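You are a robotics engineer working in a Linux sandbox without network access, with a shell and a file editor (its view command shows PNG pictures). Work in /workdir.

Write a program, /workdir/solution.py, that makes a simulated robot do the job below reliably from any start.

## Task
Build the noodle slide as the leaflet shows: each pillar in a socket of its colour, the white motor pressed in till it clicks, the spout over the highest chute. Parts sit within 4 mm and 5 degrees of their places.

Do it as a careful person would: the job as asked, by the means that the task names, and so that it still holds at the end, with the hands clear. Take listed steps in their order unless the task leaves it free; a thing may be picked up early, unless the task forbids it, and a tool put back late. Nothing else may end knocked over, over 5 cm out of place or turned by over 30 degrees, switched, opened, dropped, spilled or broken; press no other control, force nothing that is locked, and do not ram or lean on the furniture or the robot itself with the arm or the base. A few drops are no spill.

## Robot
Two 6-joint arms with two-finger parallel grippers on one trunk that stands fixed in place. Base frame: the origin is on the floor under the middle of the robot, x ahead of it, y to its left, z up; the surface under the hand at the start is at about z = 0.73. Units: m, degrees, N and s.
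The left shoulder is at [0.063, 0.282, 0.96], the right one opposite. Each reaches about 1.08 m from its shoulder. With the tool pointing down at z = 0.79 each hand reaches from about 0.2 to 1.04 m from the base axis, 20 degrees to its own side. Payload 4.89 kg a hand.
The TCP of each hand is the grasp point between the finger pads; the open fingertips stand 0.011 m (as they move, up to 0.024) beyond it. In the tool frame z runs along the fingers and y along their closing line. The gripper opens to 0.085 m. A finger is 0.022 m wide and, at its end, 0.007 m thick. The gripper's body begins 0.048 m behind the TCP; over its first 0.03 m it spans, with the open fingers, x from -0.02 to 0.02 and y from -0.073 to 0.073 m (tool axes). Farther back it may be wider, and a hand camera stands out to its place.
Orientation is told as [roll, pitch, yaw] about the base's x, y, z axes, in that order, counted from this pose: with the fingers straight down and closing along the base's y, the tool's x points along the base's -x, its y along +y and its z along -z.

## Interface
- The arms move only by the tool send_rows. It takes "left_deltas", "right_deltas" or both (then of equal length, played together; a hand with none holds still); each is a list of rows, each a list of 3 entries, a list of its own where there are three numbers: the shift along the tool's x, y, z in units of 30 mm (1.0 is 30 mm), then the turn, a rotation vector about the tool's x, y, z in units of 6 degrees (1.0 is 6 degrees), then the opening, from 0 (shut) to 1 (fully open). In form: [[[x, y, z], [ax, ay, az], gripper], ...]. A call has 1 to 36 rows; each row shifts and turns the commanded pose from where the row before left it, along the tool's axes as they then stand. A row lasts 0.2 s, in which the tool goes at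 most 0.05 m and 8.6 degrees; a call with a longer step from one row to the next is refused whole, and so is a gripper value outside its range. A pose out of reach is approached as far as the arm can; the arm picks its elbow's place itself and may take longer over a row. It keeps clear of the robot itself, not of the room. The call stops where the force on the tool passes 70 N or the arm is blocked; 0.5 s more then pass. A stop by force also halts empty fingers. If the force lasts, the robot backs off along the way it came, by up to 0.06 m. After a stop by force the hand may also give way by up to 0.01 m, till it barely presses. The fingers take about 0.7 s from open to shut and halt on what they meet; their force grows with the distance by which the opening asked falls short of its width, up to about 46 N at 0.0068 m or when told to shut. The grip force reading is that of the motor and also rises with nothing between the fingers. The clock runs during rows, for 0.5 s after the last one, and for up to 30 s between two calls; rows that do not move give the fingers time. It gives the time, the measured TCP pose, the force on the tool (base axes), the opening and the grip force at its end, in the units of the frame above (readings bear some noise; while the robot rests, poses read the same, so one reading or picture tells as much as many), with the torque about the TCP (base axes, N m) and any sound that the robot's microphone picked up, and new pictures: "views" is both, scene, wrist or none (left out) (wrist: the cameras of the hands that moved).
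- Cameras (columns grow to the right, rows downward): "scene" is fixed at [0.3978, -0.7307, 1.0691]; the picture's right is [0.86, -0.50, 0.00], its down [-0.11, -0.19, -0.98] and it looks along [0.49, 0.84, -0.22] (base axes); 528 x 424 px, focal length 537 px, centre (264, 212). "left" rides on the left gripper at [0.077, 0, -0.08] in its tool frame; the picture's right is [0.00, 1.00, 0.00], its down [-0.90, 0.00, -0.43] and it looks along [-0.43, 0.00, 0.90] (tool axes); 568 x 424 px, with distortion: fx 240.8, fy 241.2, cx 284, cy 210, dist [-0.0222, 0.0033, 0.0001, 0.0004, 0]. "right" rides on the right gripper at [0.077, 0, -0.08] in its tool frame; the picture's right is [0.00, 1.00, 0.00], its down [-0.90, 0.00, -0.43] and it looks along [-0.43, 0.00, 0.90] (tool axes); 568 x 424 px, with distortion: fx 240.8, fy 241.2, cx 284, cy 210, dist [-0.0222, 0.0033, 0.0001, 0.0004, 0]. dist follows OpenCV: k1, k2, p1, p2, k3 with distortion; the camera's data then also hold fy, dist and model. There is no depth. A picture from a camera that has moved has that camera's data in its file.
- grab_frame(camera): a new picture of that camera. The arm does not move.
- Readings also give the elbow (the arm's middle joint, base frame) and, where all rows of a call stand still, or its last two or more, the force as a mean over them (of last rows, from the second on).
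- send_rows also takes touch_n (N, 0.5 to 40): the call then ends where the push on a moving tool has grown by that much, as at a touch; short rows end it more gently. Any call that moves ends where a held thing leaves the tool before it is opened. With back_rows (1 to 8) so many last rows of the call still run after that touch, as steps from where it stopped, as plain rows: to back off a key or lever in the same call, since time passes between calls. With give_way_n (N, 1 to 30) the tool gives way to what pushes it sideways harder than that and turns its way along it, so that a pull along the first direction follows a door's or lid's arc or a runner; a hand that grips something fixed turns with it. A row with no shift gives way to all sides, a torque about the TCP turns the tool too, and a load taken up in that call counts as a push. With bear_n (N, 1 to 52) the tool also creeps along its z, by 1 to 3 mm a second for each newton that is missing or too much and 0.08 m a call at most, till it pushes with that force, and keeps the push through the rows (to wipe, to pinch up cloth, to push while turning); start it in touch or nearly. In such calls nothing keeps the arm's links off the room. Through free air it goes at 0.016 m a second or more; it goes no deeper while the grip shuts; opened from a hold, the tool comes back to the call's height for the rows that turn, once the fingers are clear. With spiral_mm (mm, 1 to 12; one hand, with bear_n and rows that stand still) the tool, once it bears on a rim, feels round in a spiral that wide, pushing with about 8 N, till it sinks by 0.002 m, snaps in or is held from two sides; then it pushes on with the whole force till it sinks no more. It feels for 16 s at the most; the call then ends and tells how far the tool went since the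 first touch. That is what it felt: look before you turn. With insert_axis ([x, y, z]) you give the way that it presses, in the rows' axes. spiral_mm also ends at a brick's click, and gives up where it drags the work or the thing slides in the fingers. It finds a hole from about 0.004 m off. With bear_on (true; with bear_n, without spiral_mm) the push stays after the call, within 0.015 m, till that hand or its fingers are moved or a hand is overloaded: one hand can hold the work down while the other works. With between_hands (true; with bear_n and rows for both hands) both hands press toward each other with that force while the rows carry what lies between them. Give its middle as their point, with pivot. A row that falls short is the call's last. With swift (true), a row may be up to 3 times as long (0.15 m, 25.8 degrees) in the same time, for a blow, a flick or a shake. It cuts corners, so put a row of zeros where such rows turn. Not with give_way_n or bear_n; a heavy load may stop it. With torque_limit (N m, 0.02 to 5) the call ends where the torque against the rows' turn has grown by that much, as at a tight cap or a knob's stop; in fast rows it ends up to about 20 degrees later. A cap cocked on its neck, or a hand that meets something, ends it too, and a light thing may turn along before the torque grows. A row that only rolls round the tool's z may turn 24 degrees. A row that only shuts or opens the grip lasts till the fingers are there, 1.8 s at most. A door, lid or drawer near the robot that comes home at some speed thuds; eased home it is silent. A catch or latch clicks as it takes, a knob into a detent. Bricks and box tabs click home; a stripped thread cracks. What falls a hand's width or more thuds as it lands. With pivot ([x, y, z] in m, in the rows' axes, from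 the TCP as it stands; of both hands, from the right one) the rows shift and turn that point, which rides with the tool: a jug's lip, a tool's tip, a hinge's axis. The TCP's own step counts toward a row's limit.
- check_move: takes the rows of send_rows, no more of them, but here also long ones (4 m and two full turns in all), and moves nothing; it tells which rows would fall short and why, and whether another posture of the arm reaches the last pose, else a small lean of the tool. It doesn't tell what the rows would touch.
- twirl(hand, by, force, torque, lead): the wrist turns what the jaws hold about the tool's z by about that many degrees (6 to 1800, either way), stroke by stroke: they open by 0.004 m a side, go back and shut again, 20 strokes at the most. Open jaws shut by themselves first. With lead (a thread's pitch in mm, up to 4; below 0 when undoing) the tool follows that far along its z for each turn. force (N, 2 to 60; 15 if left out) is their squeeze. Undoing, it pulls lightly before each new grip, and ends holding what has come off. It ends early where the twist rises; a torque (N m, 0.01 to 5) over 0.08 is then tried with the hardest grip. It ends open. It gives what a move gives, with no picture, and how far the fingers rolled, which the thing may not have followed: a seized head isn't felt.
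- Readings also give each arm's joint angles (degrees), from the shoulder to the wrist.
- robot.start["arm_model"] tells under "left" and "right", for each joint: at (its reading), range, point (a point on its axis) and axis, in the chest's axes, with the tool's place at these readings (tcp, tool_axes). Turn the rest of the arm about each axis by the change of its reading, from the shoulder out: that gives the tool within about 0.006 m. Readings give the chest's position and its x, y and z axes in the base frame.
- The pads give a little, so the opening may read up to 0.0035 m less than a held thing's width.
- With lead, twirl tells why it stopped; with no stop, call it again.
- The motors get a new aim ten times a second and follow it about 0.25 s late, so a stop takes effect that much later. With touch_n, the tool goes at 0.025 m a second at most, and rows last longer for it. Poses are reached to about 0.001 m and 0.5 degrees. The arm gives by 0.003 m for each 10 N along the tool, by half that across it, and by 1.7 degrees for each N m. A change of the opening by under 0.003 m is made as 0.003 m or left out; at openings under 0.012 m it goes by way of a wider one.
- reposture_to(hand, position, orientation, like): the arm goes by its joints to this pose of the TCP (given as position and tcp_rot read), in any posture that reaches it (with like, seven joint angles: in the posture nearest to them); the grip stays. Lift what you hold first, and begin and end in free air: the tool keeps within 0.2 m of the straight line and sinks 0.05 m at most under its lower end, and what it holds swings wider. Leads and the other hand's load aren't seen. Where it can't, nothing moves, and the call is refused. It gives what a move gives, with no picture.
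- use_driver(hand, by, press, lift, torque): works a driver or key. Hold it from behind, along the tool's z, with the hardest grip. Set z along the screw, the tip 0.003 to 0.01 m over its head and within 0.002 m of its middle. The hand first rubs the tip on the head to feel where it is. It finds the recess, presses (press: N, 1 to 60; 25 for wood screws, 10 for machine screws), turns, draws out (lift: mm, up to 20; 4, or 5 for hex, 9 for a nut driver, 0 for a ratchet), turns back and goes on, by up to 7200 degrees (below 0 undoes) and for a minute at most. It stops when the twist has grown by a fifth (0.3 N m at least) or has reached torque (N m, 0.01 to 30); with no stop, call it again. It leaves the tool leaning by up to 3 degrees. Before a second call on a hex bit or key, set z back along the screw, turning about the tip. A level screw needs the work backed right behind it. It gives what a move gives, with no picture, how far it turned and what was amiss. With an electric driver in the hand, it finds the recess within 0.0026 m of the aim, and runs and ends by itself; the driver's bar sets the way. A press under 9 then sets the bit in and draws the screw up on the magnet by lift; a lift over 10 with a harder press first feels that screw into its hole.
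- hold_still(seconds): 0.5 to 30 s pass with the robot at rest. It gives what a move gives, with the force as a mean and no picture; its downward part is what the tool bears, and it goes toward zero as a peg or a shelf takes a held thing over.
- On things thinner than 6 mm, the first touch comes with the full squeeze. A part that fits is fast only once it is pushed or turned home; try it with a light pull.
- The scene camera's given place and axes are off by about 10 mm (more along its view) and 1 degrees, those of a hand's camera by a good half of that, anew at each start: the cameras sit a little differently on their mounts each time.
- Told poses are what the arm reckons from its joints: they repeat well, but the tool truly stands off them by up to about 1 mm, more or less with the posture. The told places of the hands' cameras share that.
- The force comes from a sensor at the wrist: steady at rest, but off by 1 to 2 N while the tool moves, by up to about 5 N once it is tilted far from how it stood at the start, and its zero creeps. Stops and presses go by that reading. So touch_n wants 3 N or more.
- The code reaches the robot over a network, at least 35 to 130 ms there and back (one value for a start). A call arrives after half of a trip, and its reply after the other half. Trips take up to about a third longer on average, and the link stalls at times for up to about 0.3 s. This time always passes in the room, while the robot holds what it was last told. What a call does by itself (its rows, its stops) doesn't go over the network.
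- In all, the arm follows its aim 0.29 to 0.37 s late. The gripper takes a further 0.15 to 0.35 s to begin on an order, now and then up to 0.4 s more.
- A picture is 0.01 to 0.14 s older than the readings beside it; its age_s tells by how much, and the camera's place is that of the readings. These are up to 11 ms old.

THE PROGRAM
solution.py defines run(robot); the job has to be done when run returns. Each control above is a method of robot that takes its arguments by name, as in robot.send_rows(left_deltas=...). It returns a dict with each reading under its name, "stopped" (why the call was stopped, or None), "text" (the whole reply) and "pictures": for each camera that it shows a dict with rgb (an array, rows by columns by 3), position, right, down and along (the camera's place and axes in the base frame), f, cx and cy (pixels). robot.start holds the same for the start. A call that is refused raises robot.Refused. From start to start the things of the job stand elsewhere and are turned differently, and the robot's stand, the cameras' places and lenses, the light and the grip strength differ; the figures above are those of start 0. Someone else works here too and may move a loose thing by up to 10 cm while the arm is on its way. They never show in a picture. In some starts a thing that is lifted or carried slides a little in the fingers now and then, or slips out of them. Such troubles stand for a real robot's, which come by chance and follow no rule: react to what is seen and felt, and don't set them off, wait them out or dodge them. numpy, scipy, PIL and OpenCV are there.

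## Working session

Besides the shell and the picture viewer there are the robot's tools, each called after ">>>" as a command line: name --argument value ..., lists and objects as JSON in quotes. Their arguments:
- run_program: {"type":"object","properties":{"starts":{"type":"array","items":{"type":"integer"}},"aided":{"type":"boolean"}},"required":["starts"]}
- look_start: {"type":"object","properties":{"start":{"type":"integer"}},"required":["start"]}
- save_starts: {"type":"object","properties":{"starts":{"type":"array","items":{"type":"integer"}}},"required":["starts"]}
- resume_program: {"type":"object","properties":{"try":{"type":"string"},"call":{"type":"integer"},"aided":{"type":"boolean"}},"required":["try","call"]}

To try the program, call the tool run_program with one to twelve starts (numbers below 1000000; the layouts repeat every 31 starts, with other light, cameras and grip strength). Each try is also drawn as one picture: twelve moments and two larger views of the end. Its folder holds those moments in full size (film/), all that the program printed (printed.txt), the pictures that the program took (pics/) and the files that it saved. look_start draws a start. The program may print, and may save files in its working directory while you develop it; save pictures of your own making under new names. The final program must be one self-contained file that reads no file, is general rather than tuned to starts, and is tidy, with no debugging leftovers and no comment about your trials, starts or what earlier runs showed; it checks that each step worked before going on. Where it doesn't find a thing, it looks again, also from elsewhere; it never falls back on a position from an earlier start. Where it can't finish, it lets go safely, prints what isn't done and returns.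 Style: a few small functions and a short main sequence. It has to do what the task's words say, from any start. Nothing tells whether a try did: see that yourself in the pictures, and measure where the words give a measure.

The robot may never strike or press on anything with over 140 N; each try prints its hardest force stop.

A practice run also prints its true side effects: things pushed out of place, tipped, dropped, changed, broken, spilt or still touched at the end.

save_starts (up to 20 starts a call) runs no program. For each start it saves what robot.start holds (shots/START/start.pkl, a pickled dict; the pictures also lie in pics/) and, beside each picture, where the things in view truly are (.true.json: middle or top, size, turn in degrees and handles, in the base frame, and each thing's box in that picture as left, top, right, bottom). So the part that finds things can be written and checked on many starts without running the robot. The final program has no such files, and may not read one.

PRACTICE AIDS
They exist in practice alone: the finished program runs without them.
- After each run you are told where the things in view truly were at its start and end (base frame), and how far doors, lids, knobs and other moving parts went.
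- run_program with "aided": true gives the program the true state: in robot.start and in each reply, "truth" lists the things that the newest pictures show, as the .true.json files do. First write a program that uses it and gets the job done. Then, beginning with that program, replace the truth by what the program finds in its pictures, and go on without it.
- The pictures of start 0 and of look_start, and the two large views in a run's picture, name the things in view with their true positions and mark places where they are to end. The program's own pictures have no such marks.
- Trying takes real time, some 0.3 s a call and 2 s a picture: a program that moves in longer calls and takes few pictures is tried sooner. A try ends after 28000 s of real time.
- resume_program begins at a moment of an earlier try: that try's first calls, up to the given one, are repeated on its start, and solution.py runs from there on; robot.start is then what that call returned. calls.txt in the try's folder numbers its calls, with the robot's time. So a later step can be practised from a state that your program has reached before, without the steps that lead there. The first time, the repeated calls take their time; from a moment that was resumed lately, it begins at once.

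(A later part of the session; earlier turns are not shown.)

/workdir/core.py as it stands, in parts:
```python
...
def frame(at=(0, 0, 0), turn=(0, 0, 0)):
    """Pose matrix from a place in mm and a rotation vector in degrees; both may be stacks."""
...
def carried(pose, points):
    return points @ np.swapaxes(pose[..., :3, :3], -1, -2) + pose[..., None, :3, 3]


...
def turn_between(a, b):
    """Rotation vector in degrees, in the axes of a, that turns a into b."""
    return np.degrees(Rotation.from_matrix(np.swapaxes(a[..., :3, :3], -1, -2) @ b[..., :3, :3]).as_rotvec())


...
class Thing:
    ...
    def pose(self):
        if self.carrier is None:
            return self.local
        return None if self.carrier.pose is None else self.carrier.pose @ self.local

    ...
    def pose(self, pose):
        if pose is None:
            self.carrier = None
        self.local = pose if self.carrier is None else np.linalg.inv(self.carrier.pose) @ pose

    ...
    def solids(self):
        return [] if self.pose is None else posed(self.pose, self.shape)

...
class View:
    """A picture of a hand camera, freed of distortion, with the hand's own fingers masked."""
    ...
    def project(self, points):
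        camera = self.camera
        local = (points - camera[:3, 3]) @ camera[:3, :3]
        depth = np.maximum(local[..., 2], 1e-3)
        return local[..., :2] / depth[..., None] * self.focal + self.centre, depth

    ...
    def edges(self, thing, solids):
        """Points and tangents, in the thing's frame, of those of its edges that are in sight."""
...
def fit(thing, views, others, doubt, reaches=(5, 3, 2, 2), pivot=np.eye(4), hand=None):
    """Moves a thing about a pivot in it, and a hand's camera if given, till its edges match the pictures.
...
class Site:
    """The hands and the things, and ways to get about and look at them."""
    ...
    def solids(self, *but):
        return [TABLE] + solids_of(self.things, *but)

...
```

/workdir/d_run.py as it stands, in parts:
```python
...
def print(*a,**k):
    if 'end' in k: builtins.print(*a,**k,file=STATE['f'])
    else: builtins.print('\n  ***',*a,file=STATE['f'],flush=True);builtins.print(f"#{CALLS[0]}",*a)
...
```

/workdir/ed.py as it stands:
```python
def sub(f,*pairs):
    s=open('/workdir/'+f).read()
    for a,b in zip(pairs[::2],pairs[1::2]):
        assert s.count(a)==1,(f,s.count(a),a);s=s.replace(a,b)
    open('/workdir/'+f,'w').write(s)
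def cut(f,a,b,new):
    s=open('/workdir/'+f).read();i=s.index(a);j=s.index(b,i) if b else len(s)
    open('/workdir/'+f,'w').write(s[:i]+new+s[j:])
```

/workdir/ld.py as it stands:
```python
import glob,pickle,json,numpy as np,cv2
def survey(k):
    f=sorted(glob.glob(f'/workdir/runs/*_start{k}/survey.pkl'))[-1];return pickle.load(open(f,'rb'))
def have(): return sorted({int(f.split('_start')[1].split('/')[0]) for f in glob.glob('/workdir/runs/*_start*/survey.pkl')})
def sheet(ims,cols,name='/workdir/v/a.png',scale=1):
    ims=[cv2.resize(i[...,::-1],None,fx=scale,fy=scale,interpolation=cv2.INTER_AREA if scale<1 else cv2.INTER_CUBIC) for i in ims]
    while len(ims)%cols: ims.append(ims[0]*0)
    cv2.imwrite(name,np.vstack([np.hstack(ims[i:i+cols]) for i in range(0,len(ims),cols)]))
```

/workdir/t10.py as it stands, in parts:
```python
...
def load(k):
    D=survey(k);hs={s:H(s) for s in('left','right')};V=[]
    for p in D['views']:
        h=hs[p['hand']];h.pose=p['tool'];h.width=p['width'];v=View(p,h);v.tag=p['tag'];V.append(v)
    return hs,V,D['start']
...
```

```bash
cd /workdir && cat runs/012_start0/log.txt | cut -c1-420; echo; cat runs/012_start11/log.txt | sed -n 1,34p | cut -c1-700
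```

```text
tub51 lea47 bla35 blu40 blu44 whi45 whi44 yel42 yel41 dis45 red44 red43 chu40 chu39 chu39 chu39 ris45 ris45 mot41 bas45 spo48 pil70 chu53 
#41 104s basket l0/2 [637.9 556.6 750.4]  sig#45:56/1.0/0d feel6:0.5 sig#49:56/0.4/0d feel30:0.2 hold#52:75 [-0.1 -0.3 -0.1] [ 0.1 -0.2 -0. ] w57.2 
    put hold#54:67 [ 0.1  0.  -0.1] [0. 0. 0.] tub:40/1.0 feel5:4.3 tub:46/0.4 sit#59:56/1.4/1d miss1.6/1.2 
#59 153s motor l0/2 [614.5 436.  754.8]  sig#62:39/0.8/0d feel6:1.2 sig#66:37/0.5/0d feel30:0.5 hold#71:53 [ 1.4 -0.3 -0.6] [ 0.3 -2.2 -0. ] w45.6 
    put hold#73:50 [ 0.  0. -0.] [-0.   0.1 -0. ] tub:47/1.1 feel14:5.6 bear30 [ 0.1  0.3 -1. ] F [-7.   1.3 30.3] bear42 [ 0.2 -0.1 -0.2] F [-9.   3.7 41.8] <#81 heard: snap > bear52 [  1.    0.5 -15.6] F [-3.7  2.8 43.1] tub:49/1.0 sit#88:39/2.2/1d miss1.3/1.3 
#88 205s red pillar r15/15 [ 990.  -201.8  756.5]  sig#92:46/1.0/0d feel6:0.5 sig#95:49/0.5/1d feel30:1.0 hold#100:56 [-0.6  0.4  2. ] [ 0.4 -1.2 -0.2] w22.4 
    put hold#102:60 [-1.4  0.1  1.6] [ 0.1  1.4 -0. ] tub:47/2.2 feel14:5.0 tub:50/0.6 sit#110:42/1.3/1d miss1.5/0.9 
#110 254s red pillar r15/16 [ 980.4 -267.4  756.3]  sig#112:48/0.6/0d feel6:0.9 sig#116:49/0.5/1d feel30:0.2 hold#121:53 [ 0.  -0.4  0.6] [-0.2 -1.7  0.1] w23.6 
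    put hold#123:56 [-1.7 -0.3  2.4] [-0.7  1.8  0.2] tub:50/0.7 hold#125:52 [-0.7 -0.1  0.7] [-0.4  0.4  0.1] tub:50/0.5 feel14:20.9 hold#129:55 [-0.5 -0.   0.4] [-0.   0.6  0. ] tub:51/0.2 feel14:21.9 
  !#133 stopped in row 10 (right hand): it sank and bears again, or is held from two sides; the commanded pose is now the measured one F [-0.7  0.1  2.3] w 23.6 bear12 [ -1.    5.7 -13.8] F [-0.7  0.1  2.3] tub:51/0.2 sit#136:47/1.4/0d miss1.5/0.4 
#136 320s chute l0/2 [928.  458.  766.2]  sig#140:39/2.4/0d feel6:0.3 sig#144:37/1.3/1d feel30:0.4 hold#149:69 [-0.3 -0.3 -0.9] [ 0.2 -0.4 -0.1] w41.6 
    put hold#151:68 [ 0.1  0.  -0. ] [ 0.1 -0.1 -0. ] tub:53/1.9 red:0/0.0 red:0/0.0 feel14:7.1 tub:60/0.6 red:0/0.0 red:0/0.0 sit#156:44/1.4/1d miss1.1/0.9 
#156 366s yellow pillar l0/2 [ 721.7 -124.6  782.7]  sig#159:44/2.0/0d feel6:1.8 sig#163:41/0.4/0d feel30:0.3 hold#168:57 [ 0.7 -0.5 -0.6] [-0.4 -0.4 -0. ] w23.6 
    put hold#170:44 [-0.8 -0.1  0.3] [-0.3 -3.  -0. ] tub:50/1.1 hold#172:41 [ 0.1 -0.  -0.3] [-0.1 -1.7 -0. ] tub:50/0.5 feel14:27.2 hold#177:41 [-0.4  0.  -0. ] [0.2 2.3 0. ] tub:49/0.4 hold#179:40 [-0.6  0.1  0.2] [ 0.  -1.3  0. ] tub:51/0.4 feel14:27.2 
  !#183 stopped in row 10 (left hand): it sank and bears again, or is held from two sides; the commanded pose is now the measured one F [-0.5  0.2  1.8] w 23.6 bear12 [ -2.9  -0.8 -20.2] F [-0.5  0.2  1.8] tub:57/0.3 sit#186:37/2.9/1d miss2.9/1.2 
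#186 429s yellow pillar l15/15 [ 721.8 -244.4  783.2]  sig#188:40/2.0/0d feel6:0.6 sig#191:42/0.4/0d feel30:0.1 hold#195:61 [-2.6 -0.5  1.9] [-0.1  0.8  0.1] w23.6 
    put hold#197:61 [-1.8 -0.   1.4] [-0.1  0.9  0. ] tub:51/0.8 hold#200:58 [-0.4 -0.1  0.3] [-0.1  0.3  0.1] tub:52/0.6 feel14:5.6 tub:55/0.3 sit#208:39/2.1/1d miss1.3/1.4 
#208 470s chute l0/2 [859.1 458.  767.9]  sig#211:45/2.4/0d feel6:0.4 sig#215:41/0.6/0d feel30:0.5 hold#219:71 [ 0.5  0.4 -0.7] [-0.2 -0.5 -0.1] w41.6 
    put hold#221:67 [0. 0. 0.] [ 0.  -0.1 -0. ] tub:64/0.6 yel:0/0.0 yel:0/0.0 feel14:10.4 tub:67/0.6 yel:0/0.0 yel:0/0.0 sit#227:46/5.0/1d miss4.6/1.2 tub:65/0.4 yel:0/0.0 yel:0/0.0 sit#230:38/2.4/2d miss6.8/2.7 tub:62/0.4 yel:29/0.5 yel:29/0.5 sit#232:29/0.4/1d miss7.2/1.5 
  *** chute: it does not sit right

  *** chute: what it goes on is not found

  *** chute: what it goes on is not found

  *** chute: what it goes on is not found

  *** chute: what it goes on is not found

  *** chute: what it goes on is not found

  *** chute: what it goes on is not found

  *** chute: what it goes on is not found

  *** cpu 50 real 838 MB 285

tub61 lea56 bla36 blu40 blu32 whi45 whi48 yel47 yel39 dis44 red43 red42 chu43 chu43 chu42 chu38 ris54 ris44 mot37 bas49 spo51 pil76 chu57 
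#41 93s basket l0/1 [560.9 298.7 750.3]  sig#45:47/0.4/0d feel6:0.4 sig#49:45/0.6/0d feel30:0.6 hold#54:71 [ 0.1  0.5 -0.1] [-0.2 -0.1 -0. ] w57.2 
    put hold#56:70 [ 0.   0.  -0.1] [ 0.1  0.1 -0. ] tub:55/1.3 feel5:7.0 tub:65/0.1 sit#62:51/1.7/1d miss1.6/0.7 
#62 146s motor l7/7 [577.  541.9 755.4]  sig#65:49/0.5/0d feel6:0.6 sig#69:50/0.3/0d feel30:0.5 hold#72:46 [ 0.1  0.2 -0.2] [-0.2 -0.3 -0. ] w44.0 
    put hold#74:44 [-0.3  0.1  0.4] [0.2 0.2 0. ] tub:53/0.6 feel14:7.6 <#77 heard: snap > bear30 [-0.7 -0.6 -1.6] F [-11.4   1.2  28.7] tub:62/0.6 sit#84:48/1.6/1d miss2.2/0.8 
#84 188s red pillar r0/1 [ 662.2 -399.9  756.4]  sig#88:49/0.8/0d feel6:0.4 sig#92:50/0.6/0d feel30:0.5 hold#97:59 [-0.1 -0.3  0.7] [ 0.2 -0.7 -0. ] w23.5 
    put hold#99:54 [ 0.3 -0.1 -0.3] [-0.1  0.1 -0. ] tub:56/1.1 feel14:5.9 tub:58/0.3 sit#108:41/1.4/1d miss1.3/0.8 
#108 236s red pillar r7/6 [ 581.3 -414.8  757. ]  sig#110:50/0.5/0d feel6:0.6 sig#114:52/0.7/0d feel30:0.9 hold#119:53 [-0.3 -0.2  1.2] [-0.3 -1.1  0. ] w24.0 
    put hold#121:54 [ 0.2 -0.1 -0.5] [ 0.1  0.1 -0. ] tub:57/0.5 feel14:6.9 tub:62/0.1 sit#127:48/1.2/1d miss1.2/0.8 
#127 275s chute l0/1 [871.8 417.3 767.9]  sig#131:33/0.6/0d feel6:0.3 sig#135:33/0.7/0d feel30:0.3 hold#140:58 [-0.  -0.6 -0.1] [ 0.1 -0.  -0.1] w41.6 
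    put hold#142:54 [-0.1 -0.   0.1] [-0.1  0.1  0. ] tub:60/0.6 red:0/0.0 red:0/0.0 feel14:6.9 tub:62/0.4 red:0/0.0 red:0/0.0 sit#148:32/2.0/2d miss1.7/1.9 
#148 320s yellow pillar r0/1 [ 690.3 -331.1  782.2]  sig#151:50/1.0/0d feel6:1.3 sig#155:52/0.3/0d feel30:0.2 hold#159:61 [ 0.4 -0.3 -0.9] [-0.1 -0.3 -0. ] w24.0 
    put hold#161:55 [ 0.9 -0.3 -0.1] [-0.1 -0.7 -0. ] tub:62/0.7 feel14:4.2 tub:63/0.2 sit#167:43/1.5/1d miss1.3/1.3 
#167 359s yellow pillar r0/1 [ 684.1 -211.3  782.2]  sig#169:49/0.8/0d feel6:1.0 sig#173:52/0.2/0d feel30:0.8 hold#178:59 [ 0.1 -0.5 -0.8] [-0.3 -0.1  0. ] w24.0 
    put hold#180:59 [ 0.6 -0.4 -0.4] [-0.2 -0.4 -0. ] tub:62/0.6 feel14:3.8 tub:69/0.3 sit#187:45/1.4/1d miss1.3/1.4 
#187 395s chute l0/1 [803.6 402.3 768.5]  sig#190:42/0.9/0d feel6:0.5 sig#194:39/0.3/0d feel30:0.5 hold#198:64 [-0.5 -0.2 -0.1] [ 0.  -0.1 -0.1] w42.0 
    put hold#200:59 [-0.   0.   0.2] [-0.   0.1 -0. ] tub:69/0.7 yel:0/0.0 yel:0/0.0 feel14:5.2 tub:72/0.4 yel:0/0.0 yel:0/0.0 sit#209:43/2.9/1d miss3.4/1.3 tub:71/0.7 yel:25/0.5 yel:16/0.4 sit#212:26/0.3/1d miss2.3/1.1 
#212 447s white pillar r7/6 [ 838.3 -262.9  805.8]  sig#215:56/1.5/0d feel6:0.6 sig#219:53/0.4/0d feel30:1.2 hold#224:60 [-0.4  0.   0. ] [ 0.1  0.1 -0. ] w24.0 
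    put hold#226:49 [ 0.9 -0.  -0.8] [-0.  -3.6 -0. ] tub:62/1.0 hold#229:52 [ 0.6 -0.1 -0.4] [-0.3 -1.7  0. ] tub:61/0.3 hold#232:50 [-0. -0.  0.] [-0.   0.1  0. ] tub:55/0.3 feel14:22.1 hold#237:48 [-0.1 -0.  -0.2] [ 0.3  1.7 -0. ] tub:61/0.3 hold#240:51 [-0.1  0.1  0.2] [-0.3 -0.6  0. ] tub:61/0.3 feel14:22.0 bear12 [ 0.6  0.1 -0.9] F [4.3 0.1 7.8] hold#250:51 [-0.5 -0.1 -0.8] [-0.2 -0.2  0. ] tub:59/0.3 feel14:21.7 bear12 [ 3.8  4.2 -1.2] F [ 0.2 -0.7  7.1] hold#257:50 [-0.9  0.2 -0.7] [ 0.7  2.3 -0. ] tub:60/0.3 hold#259:49 [-0.1  0.1  0.1] [-0.  -0.1 -0. ] tub:62/0.2 feel14:21.6 bear12 [ 5.4  1.8 -1.2] F [0.7 2.  7.2] 
  *** white pillar: it does not go in

    put hold#268:48 [-1.4 -0.2 -0.6] [-0.6  2.4  0.1] tub:59/0.3 hold#271:48 [-0.1 -0.1  0.2] [-0.1  0.3  0. ] tub:60/0.7 feel14:21.2 hold#275:47 [-0.3 -0.1  0. ] [-0.   0.5  0. ] tub:63/0.4 feel14:20.9 bear12 [ 0.  -0.1 -0.6] F [2.5 1.4 6.5] hold#283:44 [-1.  -0.1 -0.7] [-0.4  1.7  0.1] tub:60/0.2 hold#286:43 [ 0.  -0.  -0.1] [-0.   0.2  0. ] tub:62/0.3 feel14:21.0 bear12 [ 1.9  4.6 -0.7] F [-0.7  0.   7.1] hold#294:44 [-1.   0.1 -0.8] [ 0.6  2.4 -0.1] tub:62/0.4 hold#297:39 [-0.2  0.2  0.2] [ 0.1  0.1 -0. ] tub:59/0.3 feel14:20.7 bear12 [0.2 6.  0. ] F [-0.9 -0.6  7.9] 
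  *** white pillar: it does not go in

    put hold#307:62 [-1.5  0.   0.8] [ 0.4  3.5 -0.1] tub:68/0.8 hold#310:59 [-0.4  0.1  0.4] [ 0.1  0.3 -0.1] tub:64/0.4 feel14:1.2 tub:68/0.5 sit#314:49/1.7/1d miss1.8/0.8 
#314 702s white pillar r0/1 [ 756.1 -147.3  806.3]  sig#316:54/0.8/0d feel6:0.4 sig#320:55/0.3/0d feel30:0.4 hold#323:61 [ 0.3 -0.1 -0.4] [-0.  -0.5 -0. ] w23.5 
    put hold#325:61 [ 0.2 -0.1 -0.4] [-0.  -0.1 -0. ] tub:68/0.6 feel14:5.0 tub:74/0.4 sit#333:51/1.2/1d miss1.3/1.3 
#333 738s chute l0/1 [735.4 387.  768.4]  sig#337:44/1.0/0d feel6:0.4 sig#341:40/0.5/0d feel30:0.5 hold#346:64 [-0.4 -0.  -0.3] [-0.2 -0.1 -0. ] w41.6 
    put hold#348:61 [-0.1 -0.   0.1] [-0.2  0.1 -0. ] tub:65/0.7 whi:0/0.0 whi:0/0.0 feel14:5.0 tub:70/0.5 whi:0/0.0 whi:0/0.0 sit#357:46/2.0/0d miss1.7/0.5 
#357 785s blue pillar r7/7 [ 841.5 -323.3  829.4]  sig#360:54/1.5/0d feel6:0.5 sig#363:54/0.4/0d feel30:0.7 hold#366:63 [ 0.4 -0.1 -1.1] [-0.  -0.2  0. ] w24.0 
    put hold#369:44 [ 0.2 -0.   0. ] [-0.1 -1.5  0. ] tub:65/1.1 hold#372:44 [0.3 0.  0.3] [-0.2 -3.2  0. ] tub:63/0.4 hold#375:50 [ 0.2 -0.   0.2] [ 0.1 -2.6 -0. ] tub:62/0.3 hold#378:49 [-0.3 -0.   0.3] [0.1 0.4 0. ] tub:62/0.2 feel14:25.4 hold#383:46 [ 0.3 -0.  -0.7] [0.  0.1 0. ] tub:64/0.3 feel14:26.2 bear12 [ 0.3 -0.9 -1. ] F [0.8 1.5 9.2] hold#392:49 [-0.1 -0.  -0.6] [-0.1 -0.   0. ] tub:63/0.4 feel14:25.9 bear12 [ 3.4 -4.  -0.4] F [0.  2.5 6.6] hold#399:51 [ 0.5 -0.1 -1.1] [-0.5 -1.9  0. ] tub:69/0.3 hold#401:49 [ 0.3 -0.  -0.4] [-0.1 -0.6 -0. ] tub:67/0.3 feel14:26.8 bear12 [ 1.6 -5.6 -0.8] F [0.6 1.7 6.9] 
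  *** blue pillar: it does not go in

    put hold#410:52 [-0.   0.  -0.7] [ 0.1 -0.5  0. ] tub:68/0.3 feel14:26.5 hold#414:54 [ 0.2  0.  -0.2] [ 0.  -0.3  0. ] tub:71/0.3 feel14:26.7 bear12 [-0.3 -0.6 -0.9] F [-0.5  2.7  7.2] hold#423:50 [-0.4  0.1 -0.6] [0.3 0.2 0. ] tub:69/0.2 feel14:26.4 bear12 [ 1.9 -5.  -0.6] F [0.9 1.7 8.4] hold#431:48 [ 0.5 -0.  -1.3] [-0.1 -1.9 -0. ] tub:59/0.7 hold#433:49 [ 0.2  0.  -0.2] [-0.  -0.2 -0. ] tub:67/0.5 feel14:27.0 bear12 [ 4.9 -3.3 -0.6] F [-1.4  2.6  7.5] 
```

```bash
cd /workdir && cat > rp.py <<'EOF'
"""replay: site state and view at a picture of a logged run"""
from core import *
import pickle,json,glob,sys,time
from ld import sheet
from t10 import overlay
np.set_printoptions(precision=2,suppress=True,linewidth=190)
class Rob:
    class Refused(Exception): pass
class Run:
    def __init__(s,name):
        s.dir=glob.glob(f'/workdir/runs/{name}')[0];D=pickle.load(open(s.dir+'/log.pkl','rb'));s.log={e['n']:e for e in D['log']};s.start=D['start'];s.marks=D['marks']
        r=Rob();r.start=s.start;s.site=Site(r)
    def restore(s,e):
        site=s.site;site.area=e['area']
        for h,d in zip(site.hands,e['hands']): h.__dict__.update({k:v for k,v in d.items()});h.tints=list(d['tints']);h.held=None
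        for t,(loc,c) in zip(site.things,e['things']):
            t.local=loc;t.carrier=None if c is None else site.tub if c=='tub' else site.hands[c=='left']
            if c in('left','right'): t.carrier.held=t
    def view(s,n):
        e=s.log[n];s.restore(e);f=f"{s.dir}/pics/{n+1:03d}_{e['side']}"
        p=json.load(open(f+'.json'));p['rgb']=cv2.imread(f+'.png')[...,::-1].copy()
        s.hand=s.site.hands[e['side']=='left'];s.part=None if e['part'] is None else s.site.things[e['part']]
        return View(p,s.hand)
def zoom(v,point,half,n=300,marks=()):
    c=v.project(point)[0];k=n/2/half;A=np.array([[k,0,n/2-k*c[0]],[0,k,n/2-k*c[1]]])
    im=cv2.warpAffine(np.clip(v.rgb*(105./np.median(v.rgb[v.open>0])),0,255).astype(np.uint8),A,(n,n),flags=cv2.INTER_CUBIC)
    for P,col in marks:
        for q in v.project(P)[0]*k+A[:,2]: cv2.circle(im,(int(q[0]*8),int(q[1]*8)),8,col,-1,cv2.LINE_AA,3)
    return im
def pts(v,t,site): return carried(t.pose,v.edges(t,site.solids())[0])
EOF
ls runs/012_start11/pics | grep -E "^(22[4-9]|36[6-9]|37)" | grep png; cat > t23.py <<'EOF'
from rp import *
R=Run('012_start11');ims=[]
for n,m in((224,226),(226,229),(232,237),(366,369),(369,372),(378,383)):
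    v=R.view(n);p=R.part;c=carried(p.pose,p.middle*.9)[0]
    ims+=[zoom(v,c,75,380)];R.restore(R.log[m]);R.hand.pose=v.tool
    ims+=[zoom(v,c,75,380,[(pts(v,p,R.site),(255,0,255))])]
sheet(ims,4)
EOF
python t23.py
```

```text
224_left.png
228_left.png
367_right.png
369_right.png
378_right.pngTraceback (most recent call last):
  File "/workdir/t23.py", line 4, in <module>
    v=R.view(n);p=R.part;c=carried(p.pose,p.middle*.9)[0]
  File "/workdir/rp.py", line 21, in view
    p=json.load(open(f+'.json'));p['rgb']=cv2.imread(f+'.png')[...,::-1].copy()
                ~~~~^^^^^^^^^^^
FileNotFoundError: [Errno 2] No such file or directory: '/workdir/runs/012_start11/pics/225_right.json'
```

View /workdir/v/a.png

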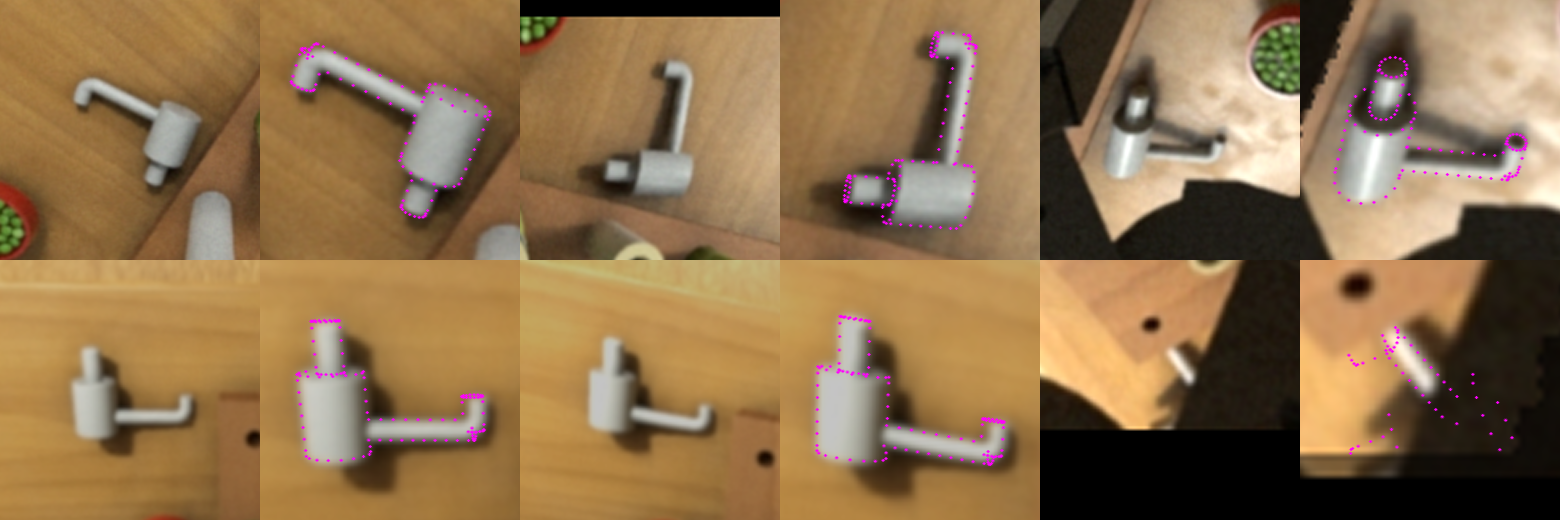

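```bash
cd /workdir && ls runs/012_start11/pics | grep png | tr '\n' ' ' | cut -c1-900; echo; ls runs/012_start11/pics | grep -c png; grep -c grab_frame runs/012_start11/calls.txt; grep grab_frame runs/012_start11/calls.txt | cut -d' ' -f1 | head -50 | tr '\n' ' '; python -c "
import pickle;D=pickle.load(open('runs/012_start11/log.pkl','rb'));print([e['n'] for e in D['log']][:50],len(D['log']))"
```

```text
000_left.png 000_right.png 000_scene.png 006_right.png 009_right.png 012_right.png 014_right.png 017_right.png 021_left.png 024_left.png 026_left.png 029_left.png 031_left.png 034_left.png 036_left.png 039_left.png 041_left.png 045_right.png 048_right.png 050_right.png 053_right.png 058_left.png 063_left.png 069_left.png 072_left.png 079_left.png 083_left.png 087_left.png 091_left.png 094_left.png 105_left.png 110_right.png 115_right.png 120_right.png 123_right.png 133_right.png 135_right.png 140_right.png 145_right.png 148_right.png 154_right.png 159_left.png 163_left.png 169_left.png 171_left.png 178_left.png 181_right.png 186_right.png 190_right.png 192_right.png 199_right.png 201_right.png 205_right.png 211_right.png 213_right.png 221_right.png 224_left.png 228_left.png 233_left.png 235_left.png 245_left.png 248_left.png 251_right.png 256_right.png 261_right.png 263_right.png 266_rig

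139
136
5 7 9 11 13 16 18 20 22 24 26 28 30 32 35 37 39 41 45 49 54 56 62 65 69 72 74 84 88 92 97 99 108 110 114 119 121 127 131 135 140 142 148 151 155 159 161 167 169 173 [5, 7, 9, 11, 13, 16, 18, 20, 22, 24, 26, 28, 30, 32, 35, 37, 39, 41, 45, 49, 54, 56, 62, 65, 69, 72, 74, 84, 88, 92, 97, 99, 108, 110, 114, 119, 121, 127, 131, 135, 140, 142, 148, 151, 155, 159, 161, 167, 169, 173] 136
```

```bash
cd /workdir && python - <<'EOF'
from ed import *
sub('rp.py',"""f=f"{s.dir}/pics/{n+1:03d}_{e['side']}\"""","""f=s.files[sorted(s.log).index(n)-len(s.log)][:-4];assert f.endswith(e['side'])""",
"r=Rob();","s.files=sorted(glob.glob(s.dir+'/pics/*.png'),key=lambda f:int(f.split('/')[-1].split('_')[0]));r=Rob();")
EOF
python t23.py
```

```text
(no output)
```

View /workdir/v/a.png

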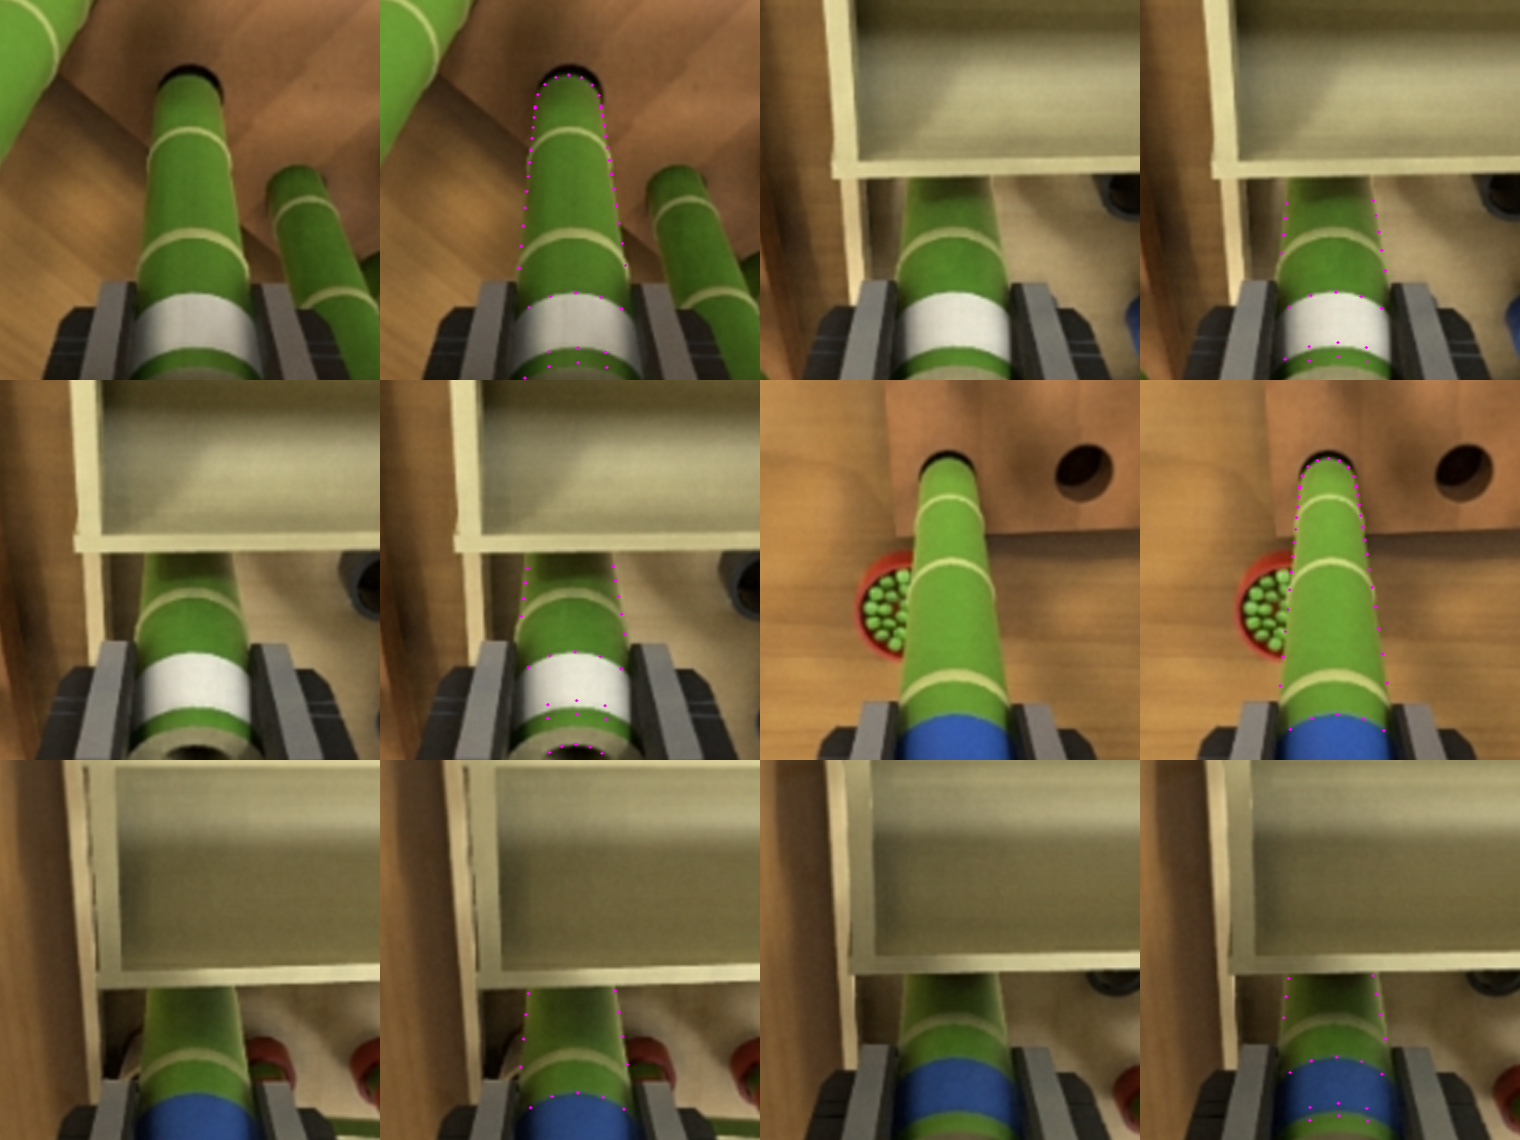

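```bash
cd /workdir && for k in 14 15; do echo == $k; grep -v "^$" runs/012_start$k/log.txt | sed -E 's/(yel|red|whi|blu):0\/0.0 //g; s/sig#[0-9]+://g' | sed -n '2,200p' | awk 'NR>12' | cut -c1-520 | head -32; done; sed -n '228,262p' runs/012_start0/calls.txt | tr '\n' ';'
```

```text
== 14
#189 415s yellow pillar r0/1 [ 739.6 -220.   782.8]  49/0.4/0d feel6:0.5 52/0.1/0d feel30:0.7 hold#198:58 [ 0.2  0.3 -0.5] [ 0.1 -0.4 -0. ] w23.9 
    put hold#200:60 [ 0.4  0.2 -0.4] [ 0.1 -0.1 -0. ] tub:65/0.5 feel14:6.6 tub:69/0.4 sit#206:49/1.1/1d miss1.3/0.7 
#206 447s chute l0/1 [846.6 416.8 768.2]  40/1.1/1d feel6:1.0 31/0.3/0d feel30:0.5 hold#217:50 [-0.4 -0.5 -0.6] [ 0.3 -0.5 -0.1] w42.0 
    put hold#219:47 [ 0.1 -0.   0.3] [-0.  0. -0.] tub:73/0.8 feel14:7.1 tub:75/0.3 sit#225:42/1.4/1d miss1.2/0.5 
#225 490s white pillar r7/7 [ 894.3 -274.4  805.9]  50/0.9/0d feel6:1.2 46/0.2/0d feel30:0.4 hold#237:63 [-0.4 -0.1  0.6] [-0.1 -0.   0. ] w23.9 
    put hold#239:45 [ 1.1 -0.2 -1.7] [ 0.4 -1.4 -0. ] tub:67/0.8 hold#241:44 [ 0.2 -0.1 -0.2] [-0.1 -0.1  0. ] tub:67/0.4 feel14:26.8 hold#246:47 [-0.   0.1 -0.1] [ 0.1  0.4 -0. ] tub:67/0.2 feel14:26.6 bear12 [-1.  -0.4 -1. ] F [2.3 0.8 7.7] hold#253:50 [-0.1  0.  -0.8] [-0.5 -1.7  0.1] tub:66/0.3 hold#255:48 [ 0.1 -0.1 -0.1] [-0.1 -0.5  0. ] tub:66/0.4 feel14:26.4 bear12 [ 4.9 -1.2 -1.1] F [0.8 2.9 7.4] hold#262:47 [-0.8 -0.1 -0.5] [-0.   1.1  0. ] tub:65/0.4 hold#265:50 [-0.1 -0.   0.1] [-0.2  0.1  0. ] tub:67/0
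  *** white pillar: it does not go in
    put hold#274:46 [-1.1 -0.1 -0.4] [-0.2  1.6  0. ] tub:67/0.1 feel14:26.1 hold#278:45 [-0.3  0.   0.1] [ 0.2  0.7 -0. ] tub:65/0.2 feel14:25.9 bear12 [ 0.1 -0.2 -0.5] F [-0.7  2.6  7.6] hold#287:45 [-0.1  0.  -0.3] [ 0.1 -0.3 -0. ] tub:66/0.2 feel14:25.9 bear12 [ 4.   1.1 -0.9] F [-1.   2.3  7.6] hold#294:46 [-0.5 -0.  -0.6] [-0.1 -0.2  0. ] tub:67/0.2 hold#296:41 [ 0.4 -0.  -0.4] [0.  0.6 0. ] tub:64/0.2 feel14:26.4 bear12 [ 5.1 -1.1 -0.9] F [-0.1  2.8  8.4] 
  *** white pillar: it does not go in
    put hold#306:63 [-2.  -0.2  1.3] [-0.   6.2  0. ] tub:69/0.3 hold#309:57 [-0.8 -0.1  0.7] [0.  0.5 0. ] tub:67/0.4 feel14:4.3 tub:68/0.1 sit#318:42/0.9/1d miss0.8/0.7 
#318 731s white pillar r0/1 [ 813.5 -157.3  806.4]  52/0.5/0d feel6:0.3 53/0.3/0d feel30:0.6 hold#329:61 [ 0.2  0.6 -0. ] [ 0.2 -0.6  0. ] w23.6 
    put hold#331:58 [-0.3  0.1  0.4] [0.1 0.  0. ] tub:71/0.8 feel14:6.5 tub:71/0.1 sit#336:47/1.7/1d miss1.7/0.8 
#336 765s chute l15/15 [778.4 400.1 768.3]  42/0.4/1d feel6:0.6 41/0.5/0d feel30:0.3 hold#346:73 [ 0.  -0.3 -0. ] [ 0.2 -0.  -0. ] w41.6 
    put hold#348:69 [ 0.1 -0.   0.1] [-0. -0. -0.] tub:63/0.9 feel14:7.8 tub:72/0.7 sit#358:48/3.2/1d miss3.1/0.9 tub:72/0.4 sit#361:43/0.3/0d miss3.3/1.0 tub:69/0.2 whi:54/0.3 whi:53/0.6 sit#363:44/0.7/0d miss3.6/0.6 
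  *** chute: it does not sit right
#424 972s chute l15/15 [711.4 383.8 767.3]  40/0.7/0d feel6:0.6 39/0.7/0d feel30:0.3 hold#435:74 [-0.   0.2 -0.2] [ 0. -0.  0.] w42.0 
    put hold#437:68 [ 0.  -0.  -0.1] [-0.1  0.1  0. ] tub:49/0.5 feel14:10.0 tub:54/0.6 sit#443:20/2.4/1d miss2.4/0.6 tub:56/0.5 sit#446:14/2.3/1d miss3.6/0.3 tub:57/0.1 whi:36/1.8 whi:52/2.7 sit#448:12/2.2/1d miss5.8/1.6 
  *** chute: it does not sit right
  *** chute: the left hand did not arrive: out of reach
  !#452 stopped in row 2 (left hand): the force on the tool passed its limit at 93 N (the readings are from after the stop); the commanded pose is now the mea F [-0.8  1.3  1.2] w 85.7 
  *** chute: the left hand did not arrive: stopped in row 2 (left hand): the force on the tool passed its limit at 93 N (the readings are from after the stop); the commanded pose is now the measured one
  *** chute: it is not to be found
  *** chute: it is not to be found
  *** chute: no grip reaches both the part and its seat
  *** chute: no grip reaches both the part and its seat
  *** cpu 118 real 1864 MB 339
== 15
#172 359s yellow pillar r0/1 [ 621.5 -175.   783.2]  42/0.9/0d feel6:1.0 42/0.6/0d feel30:0.9 hold#183:44 [-1.3  0.3  1.7] [ 0.2  0.4 -0. ] w23.7 
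    put hold#185:52 [-0.2  0.2  0. ] [ 0.1  0.1 -0. ] tub:58/0.5 feel14:1.5 tub:64/0.1 sit#192:43/1.0/1d miss0.9/1.5 
#192 394s chute l0/1 [751.4 449.2 767.6]  43/1.5/0d feel6:0.7 40/0.4/0d feel30:0.6 hold#204:66 [-0.3 -0.1 -0.1] [ 0.1 -0.   0.1] w41.6 
    put hold#206:63 [-0.2  0.   0.2] [0.  3.3 0. ] tub:71/1.0 hold#209:65 [-0.3  0.   0.7] [0.1 0.6 0. ] tub:70/0.5 feel14:4.2 tub:76/0.4 sit#218:42/2.2/1d miss1.9/0.7 
#218 443s white pillar r7/6 [ 773.9 -234.3  806.9]  50/0.3/0d feel6:0.4 48/0.4/0d feel30:0.2 hold#229:56 [ 0.6  0.8 -0.9] [ 0.2 -0.3 -0.1] w24.0 
    put hold#231:44 [-0.2  0.2  0.3] [ 0.4 -0.5 -0. ] tub:64/0.8 feel14:4.8 tub:66/0.4 sit#239:38/1.7/1d miss1.8/1.0 
#239 487s white pillar l0/1 [ 697.7 -114.7  807.3]  51/0.5/0d feel6:0.8 50/0.2/0d feel30:0.8 hold#252:63 [-0.2 -0.5  0.1] [-0.1 -0.4  0. ] w23.7 
    put hold#254:57 [ 0.2 -0.1 -0.2] [ 0.  -0.1  0. ] tub:74/1.3 feel14:5.8 tub:74/0.3 sit#262:52/1.0/1d miss1.1/1.0 
#262 532s chute l1/1 [681.7 443.7 766.6]  41/1.0/1d feel6:0.3 41/1.1/1d feel30:0.8 hold#273:65 [-0.7  0.9 -0.4] [ 0.2  0.1 -0. ] w41.9 
    put hold#275:64 [-0.   0.1  0. ] [ 0.2  0.  -0. ] tub:68/0.5 feel14:5.7 tub:69/0.2 sit#284:48/1.2/0d miss1.1/0.5 
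#284 573s blue pillar r0/1 [ 774.  -294.7  829.9]  49/0.4/0d feel6:0.5 47/0.3/0d feel30:0.6 hold#294:56 [-0.3  0.1  0.1] [ 0.1 -0.2  0. ] w24.0 
    put 
  *** blue pillar: no free way for the arm
    put hold#296:38 [ 0.  -0.   0.2] [0.  0.1 0. ] tub:63/1.7 feel14:6.4 tub:65/0.5 sit#305:32/1.8/1d miss1.7/0.9 
#305 617s blue pillar r7/6 [ 773.3 -115.   830.8]  51/1.0/0d feel6:1.1 53/0.5/0d feel30:0.5 hold#315:59 [ 0.3  0.5 -0.4] [ 0.1  0.4 -0. ] w24.0 
    put hold#317:54 [ 1.   0.2 -1.2] [ 0.1 -1.4 -0. ] tub:64/0.9 feel14:8.3 tub:64/0.6 sit#322:46/2.3/1d miss1.9/0.6 
#322 654s chute l0/1 [611.8 436.9 767.8]  34/0.5/0d feel6:0.5 36/0.3/0d feel30:0.6 hold#331:65 [ 3.1  0.2 -0.4] [ 0.  -0.1  0.1] w41.6 
    put hold#333:63 [-0.3 -0.  -0.1] [-0.  -0.1  0. ] tub:66/1.9 feel14:7.4 tub:70/0.5 sit#342:25/1.4/0d miss1.8/0.2 tub:68/0.4 blu:33/0.1 blu:40/0.1 sit#345:26/1.3/1d miss3.4/0.7 tub:70/0.2 blu:39/1.7 blu:45/0.9 sit#347:19/3.6/5d miss0.7/4.9 
  *** chute: it does not sit right
  *** chute: the left hand did not arrive: out of reach
  *** chute: the left hand did not arrive: out of reach
  !#354 stopped in row 4 (left hand): the held thing left the tool; the commanded pose is now the measured one F [ 0.8 -0.4 -0.3] w 85.1 
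  *** chute: the left hand did not arrive: stopped in row 4 (left hand): the held thing left the tool; the commanded pose is now the measured one
  *** chute: the left hand did not arrive: out of reach
  !#358 stopped in row 3 (left hand): the force on the tool passed its limit at 82 N (the readings are from after the stop); the commanded pose is now the mea F [1.8 1.8 1.2] w 85.1 
  *** chute: the left hand did not arrive: stopped in row 3 (left hand): the force on the tool passed its limit at 82 N (the readings are from after the stop); the commanded pose is now the measured one
  *** chute: the left hand did not arrive: out of reach
  *** chute: the left hand did not arrive: out of reach
  *** cpu 39 real 996 MB 225
228 510.2 s send_rows;229 512.4 s send_rows;230 512.5 s grab_frame;231 519.5 s send_rows;232 519.7 s grab_frame;233 521.3 s send_rows;234 521.4 s grab_frame;235 525.5 s send_rows;236 525.6 s grab_frame;237 529.5 s send_rows;238 529.6 s grab_frame;239 532.1 s send_rows;240 532.3 s grab_frame;241 536.9 s send_rows;242 537.1 s grab_frame;243 539.5 s send_rows;244 539.7 s grab_frame;245 544.5 s send_rows;246 544.7 s grab_frame;247 552.4 s send_rows;248 552.5 s grab_frame;249 557.6 s send_rows;250 562.0 s send_rows;251 564.4 s send_rows;252 564.5 s grab_frame;253 567.0 s send_rows;254 567.1 s grab_frame;255 570.0 s send_rows;256 570.2 s grab_frame;257 578.3 s send_rows;258 578.4 s grab_frame;259 588.1 s send_rows;260 588.2 s grab_frame;261 591.4 s send_rows;262 591.5 s grab_frame;
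```

View /workdir/runs/012_start0/film.png

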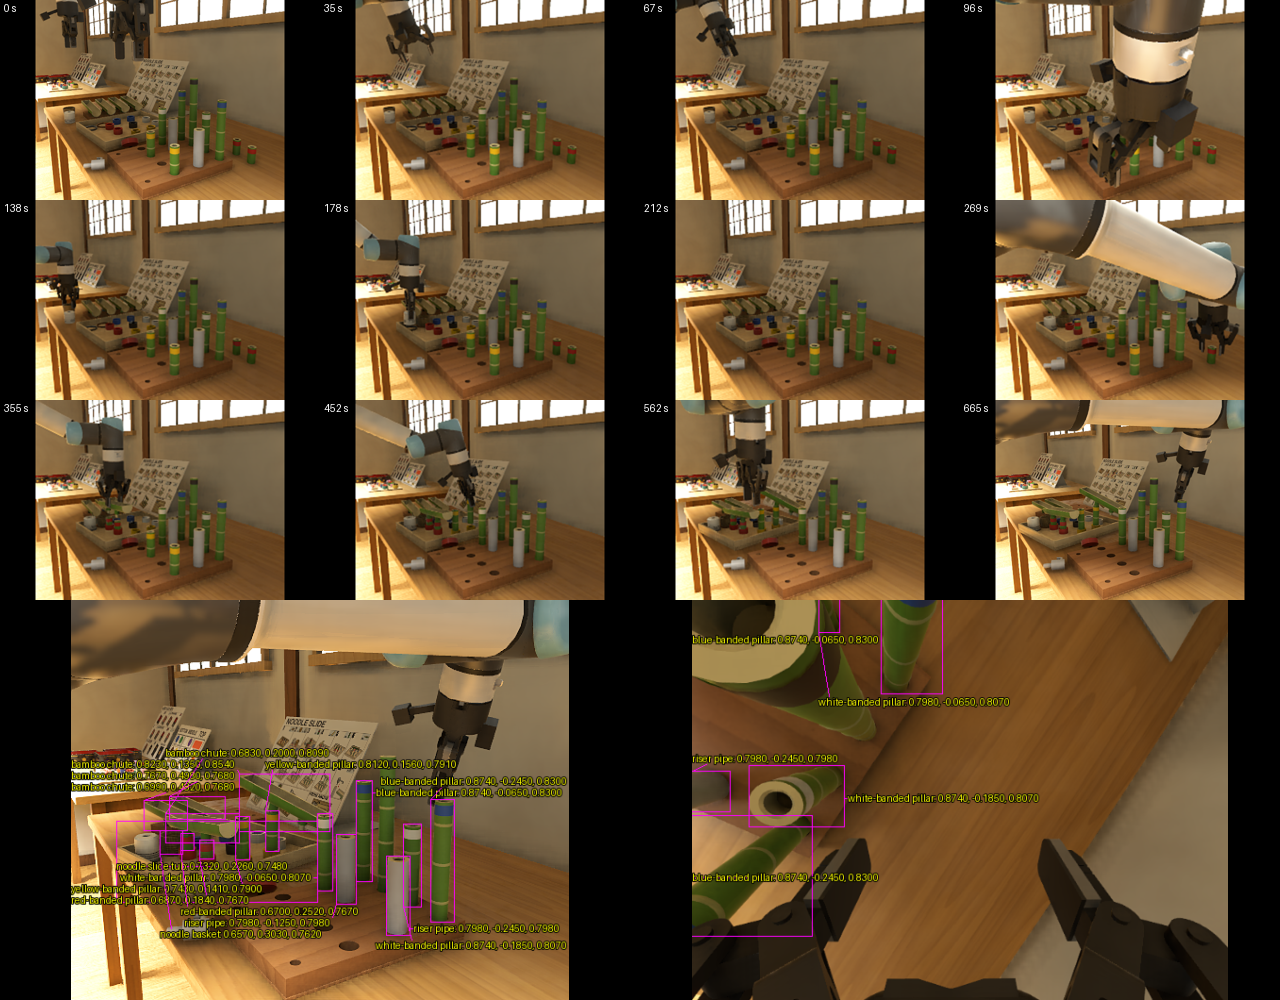

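```bash
cd /workdir && cat > t23.py <<'EOF'
from rp import *
ims=[]
for name,ns in(('012_start14',(358,361,363)),('012_start0',(227,230,232)),('012_start15',(342,345,347))):
    R=Run(name);v=R.view(ns[0]);p=R.part;site=R.site;nominal=np.linalg.inv(site.tub.pose)@p.pose
    V=[R.view(n) for n in ns];fit(site.tub,V,site.solids(site.tub),(3,3,.3,0,0,1));p.pose=P0=site.tub.pose@nominal
    for v in V: ims.append(zoom(v,p.centre,130,480,[(pts(v,p,site),(255,0,255))]))
    m=fit(p,V,site.solids(p),(5,5,5,3,3,3),(10,6,4,3,2,2),frame(p.middle*1e3));print(name,m,(carried(np.linalg.inv(P0),p.centre)-p.middle)*1e3,turn_between(P0,p.pose))
sheet(ims,3,scale=.9)
EOF
python t23.py; python -c "
import pickle;D=pickle.load(open('runs/012_start11/log.pkl','rb'));print(D['start']['truth'][3])"
```

```text
012_start14 0.6034563019380659 [[ 0.95 -2.16  0.48]] [ 0.39 -0.3   0.02]
012_start0 0.5780170689027817 [[-0.56 -3.48  1.19]] [ 0.79  0.09 -0.19]
012_start15 0.6101504939900646 [[ 1.31 -1.63  0.19]] [ 0.71 -0.37 -0.15]
{'name': 'bamboo chute', 'centre': [0.667, 0.372, 0.768], 'size': [0.192, 0.042, 0.063], 'yaw': -77.0, 'tilt': 0, 'foot_top_z': [0.737, 0.8]}
```

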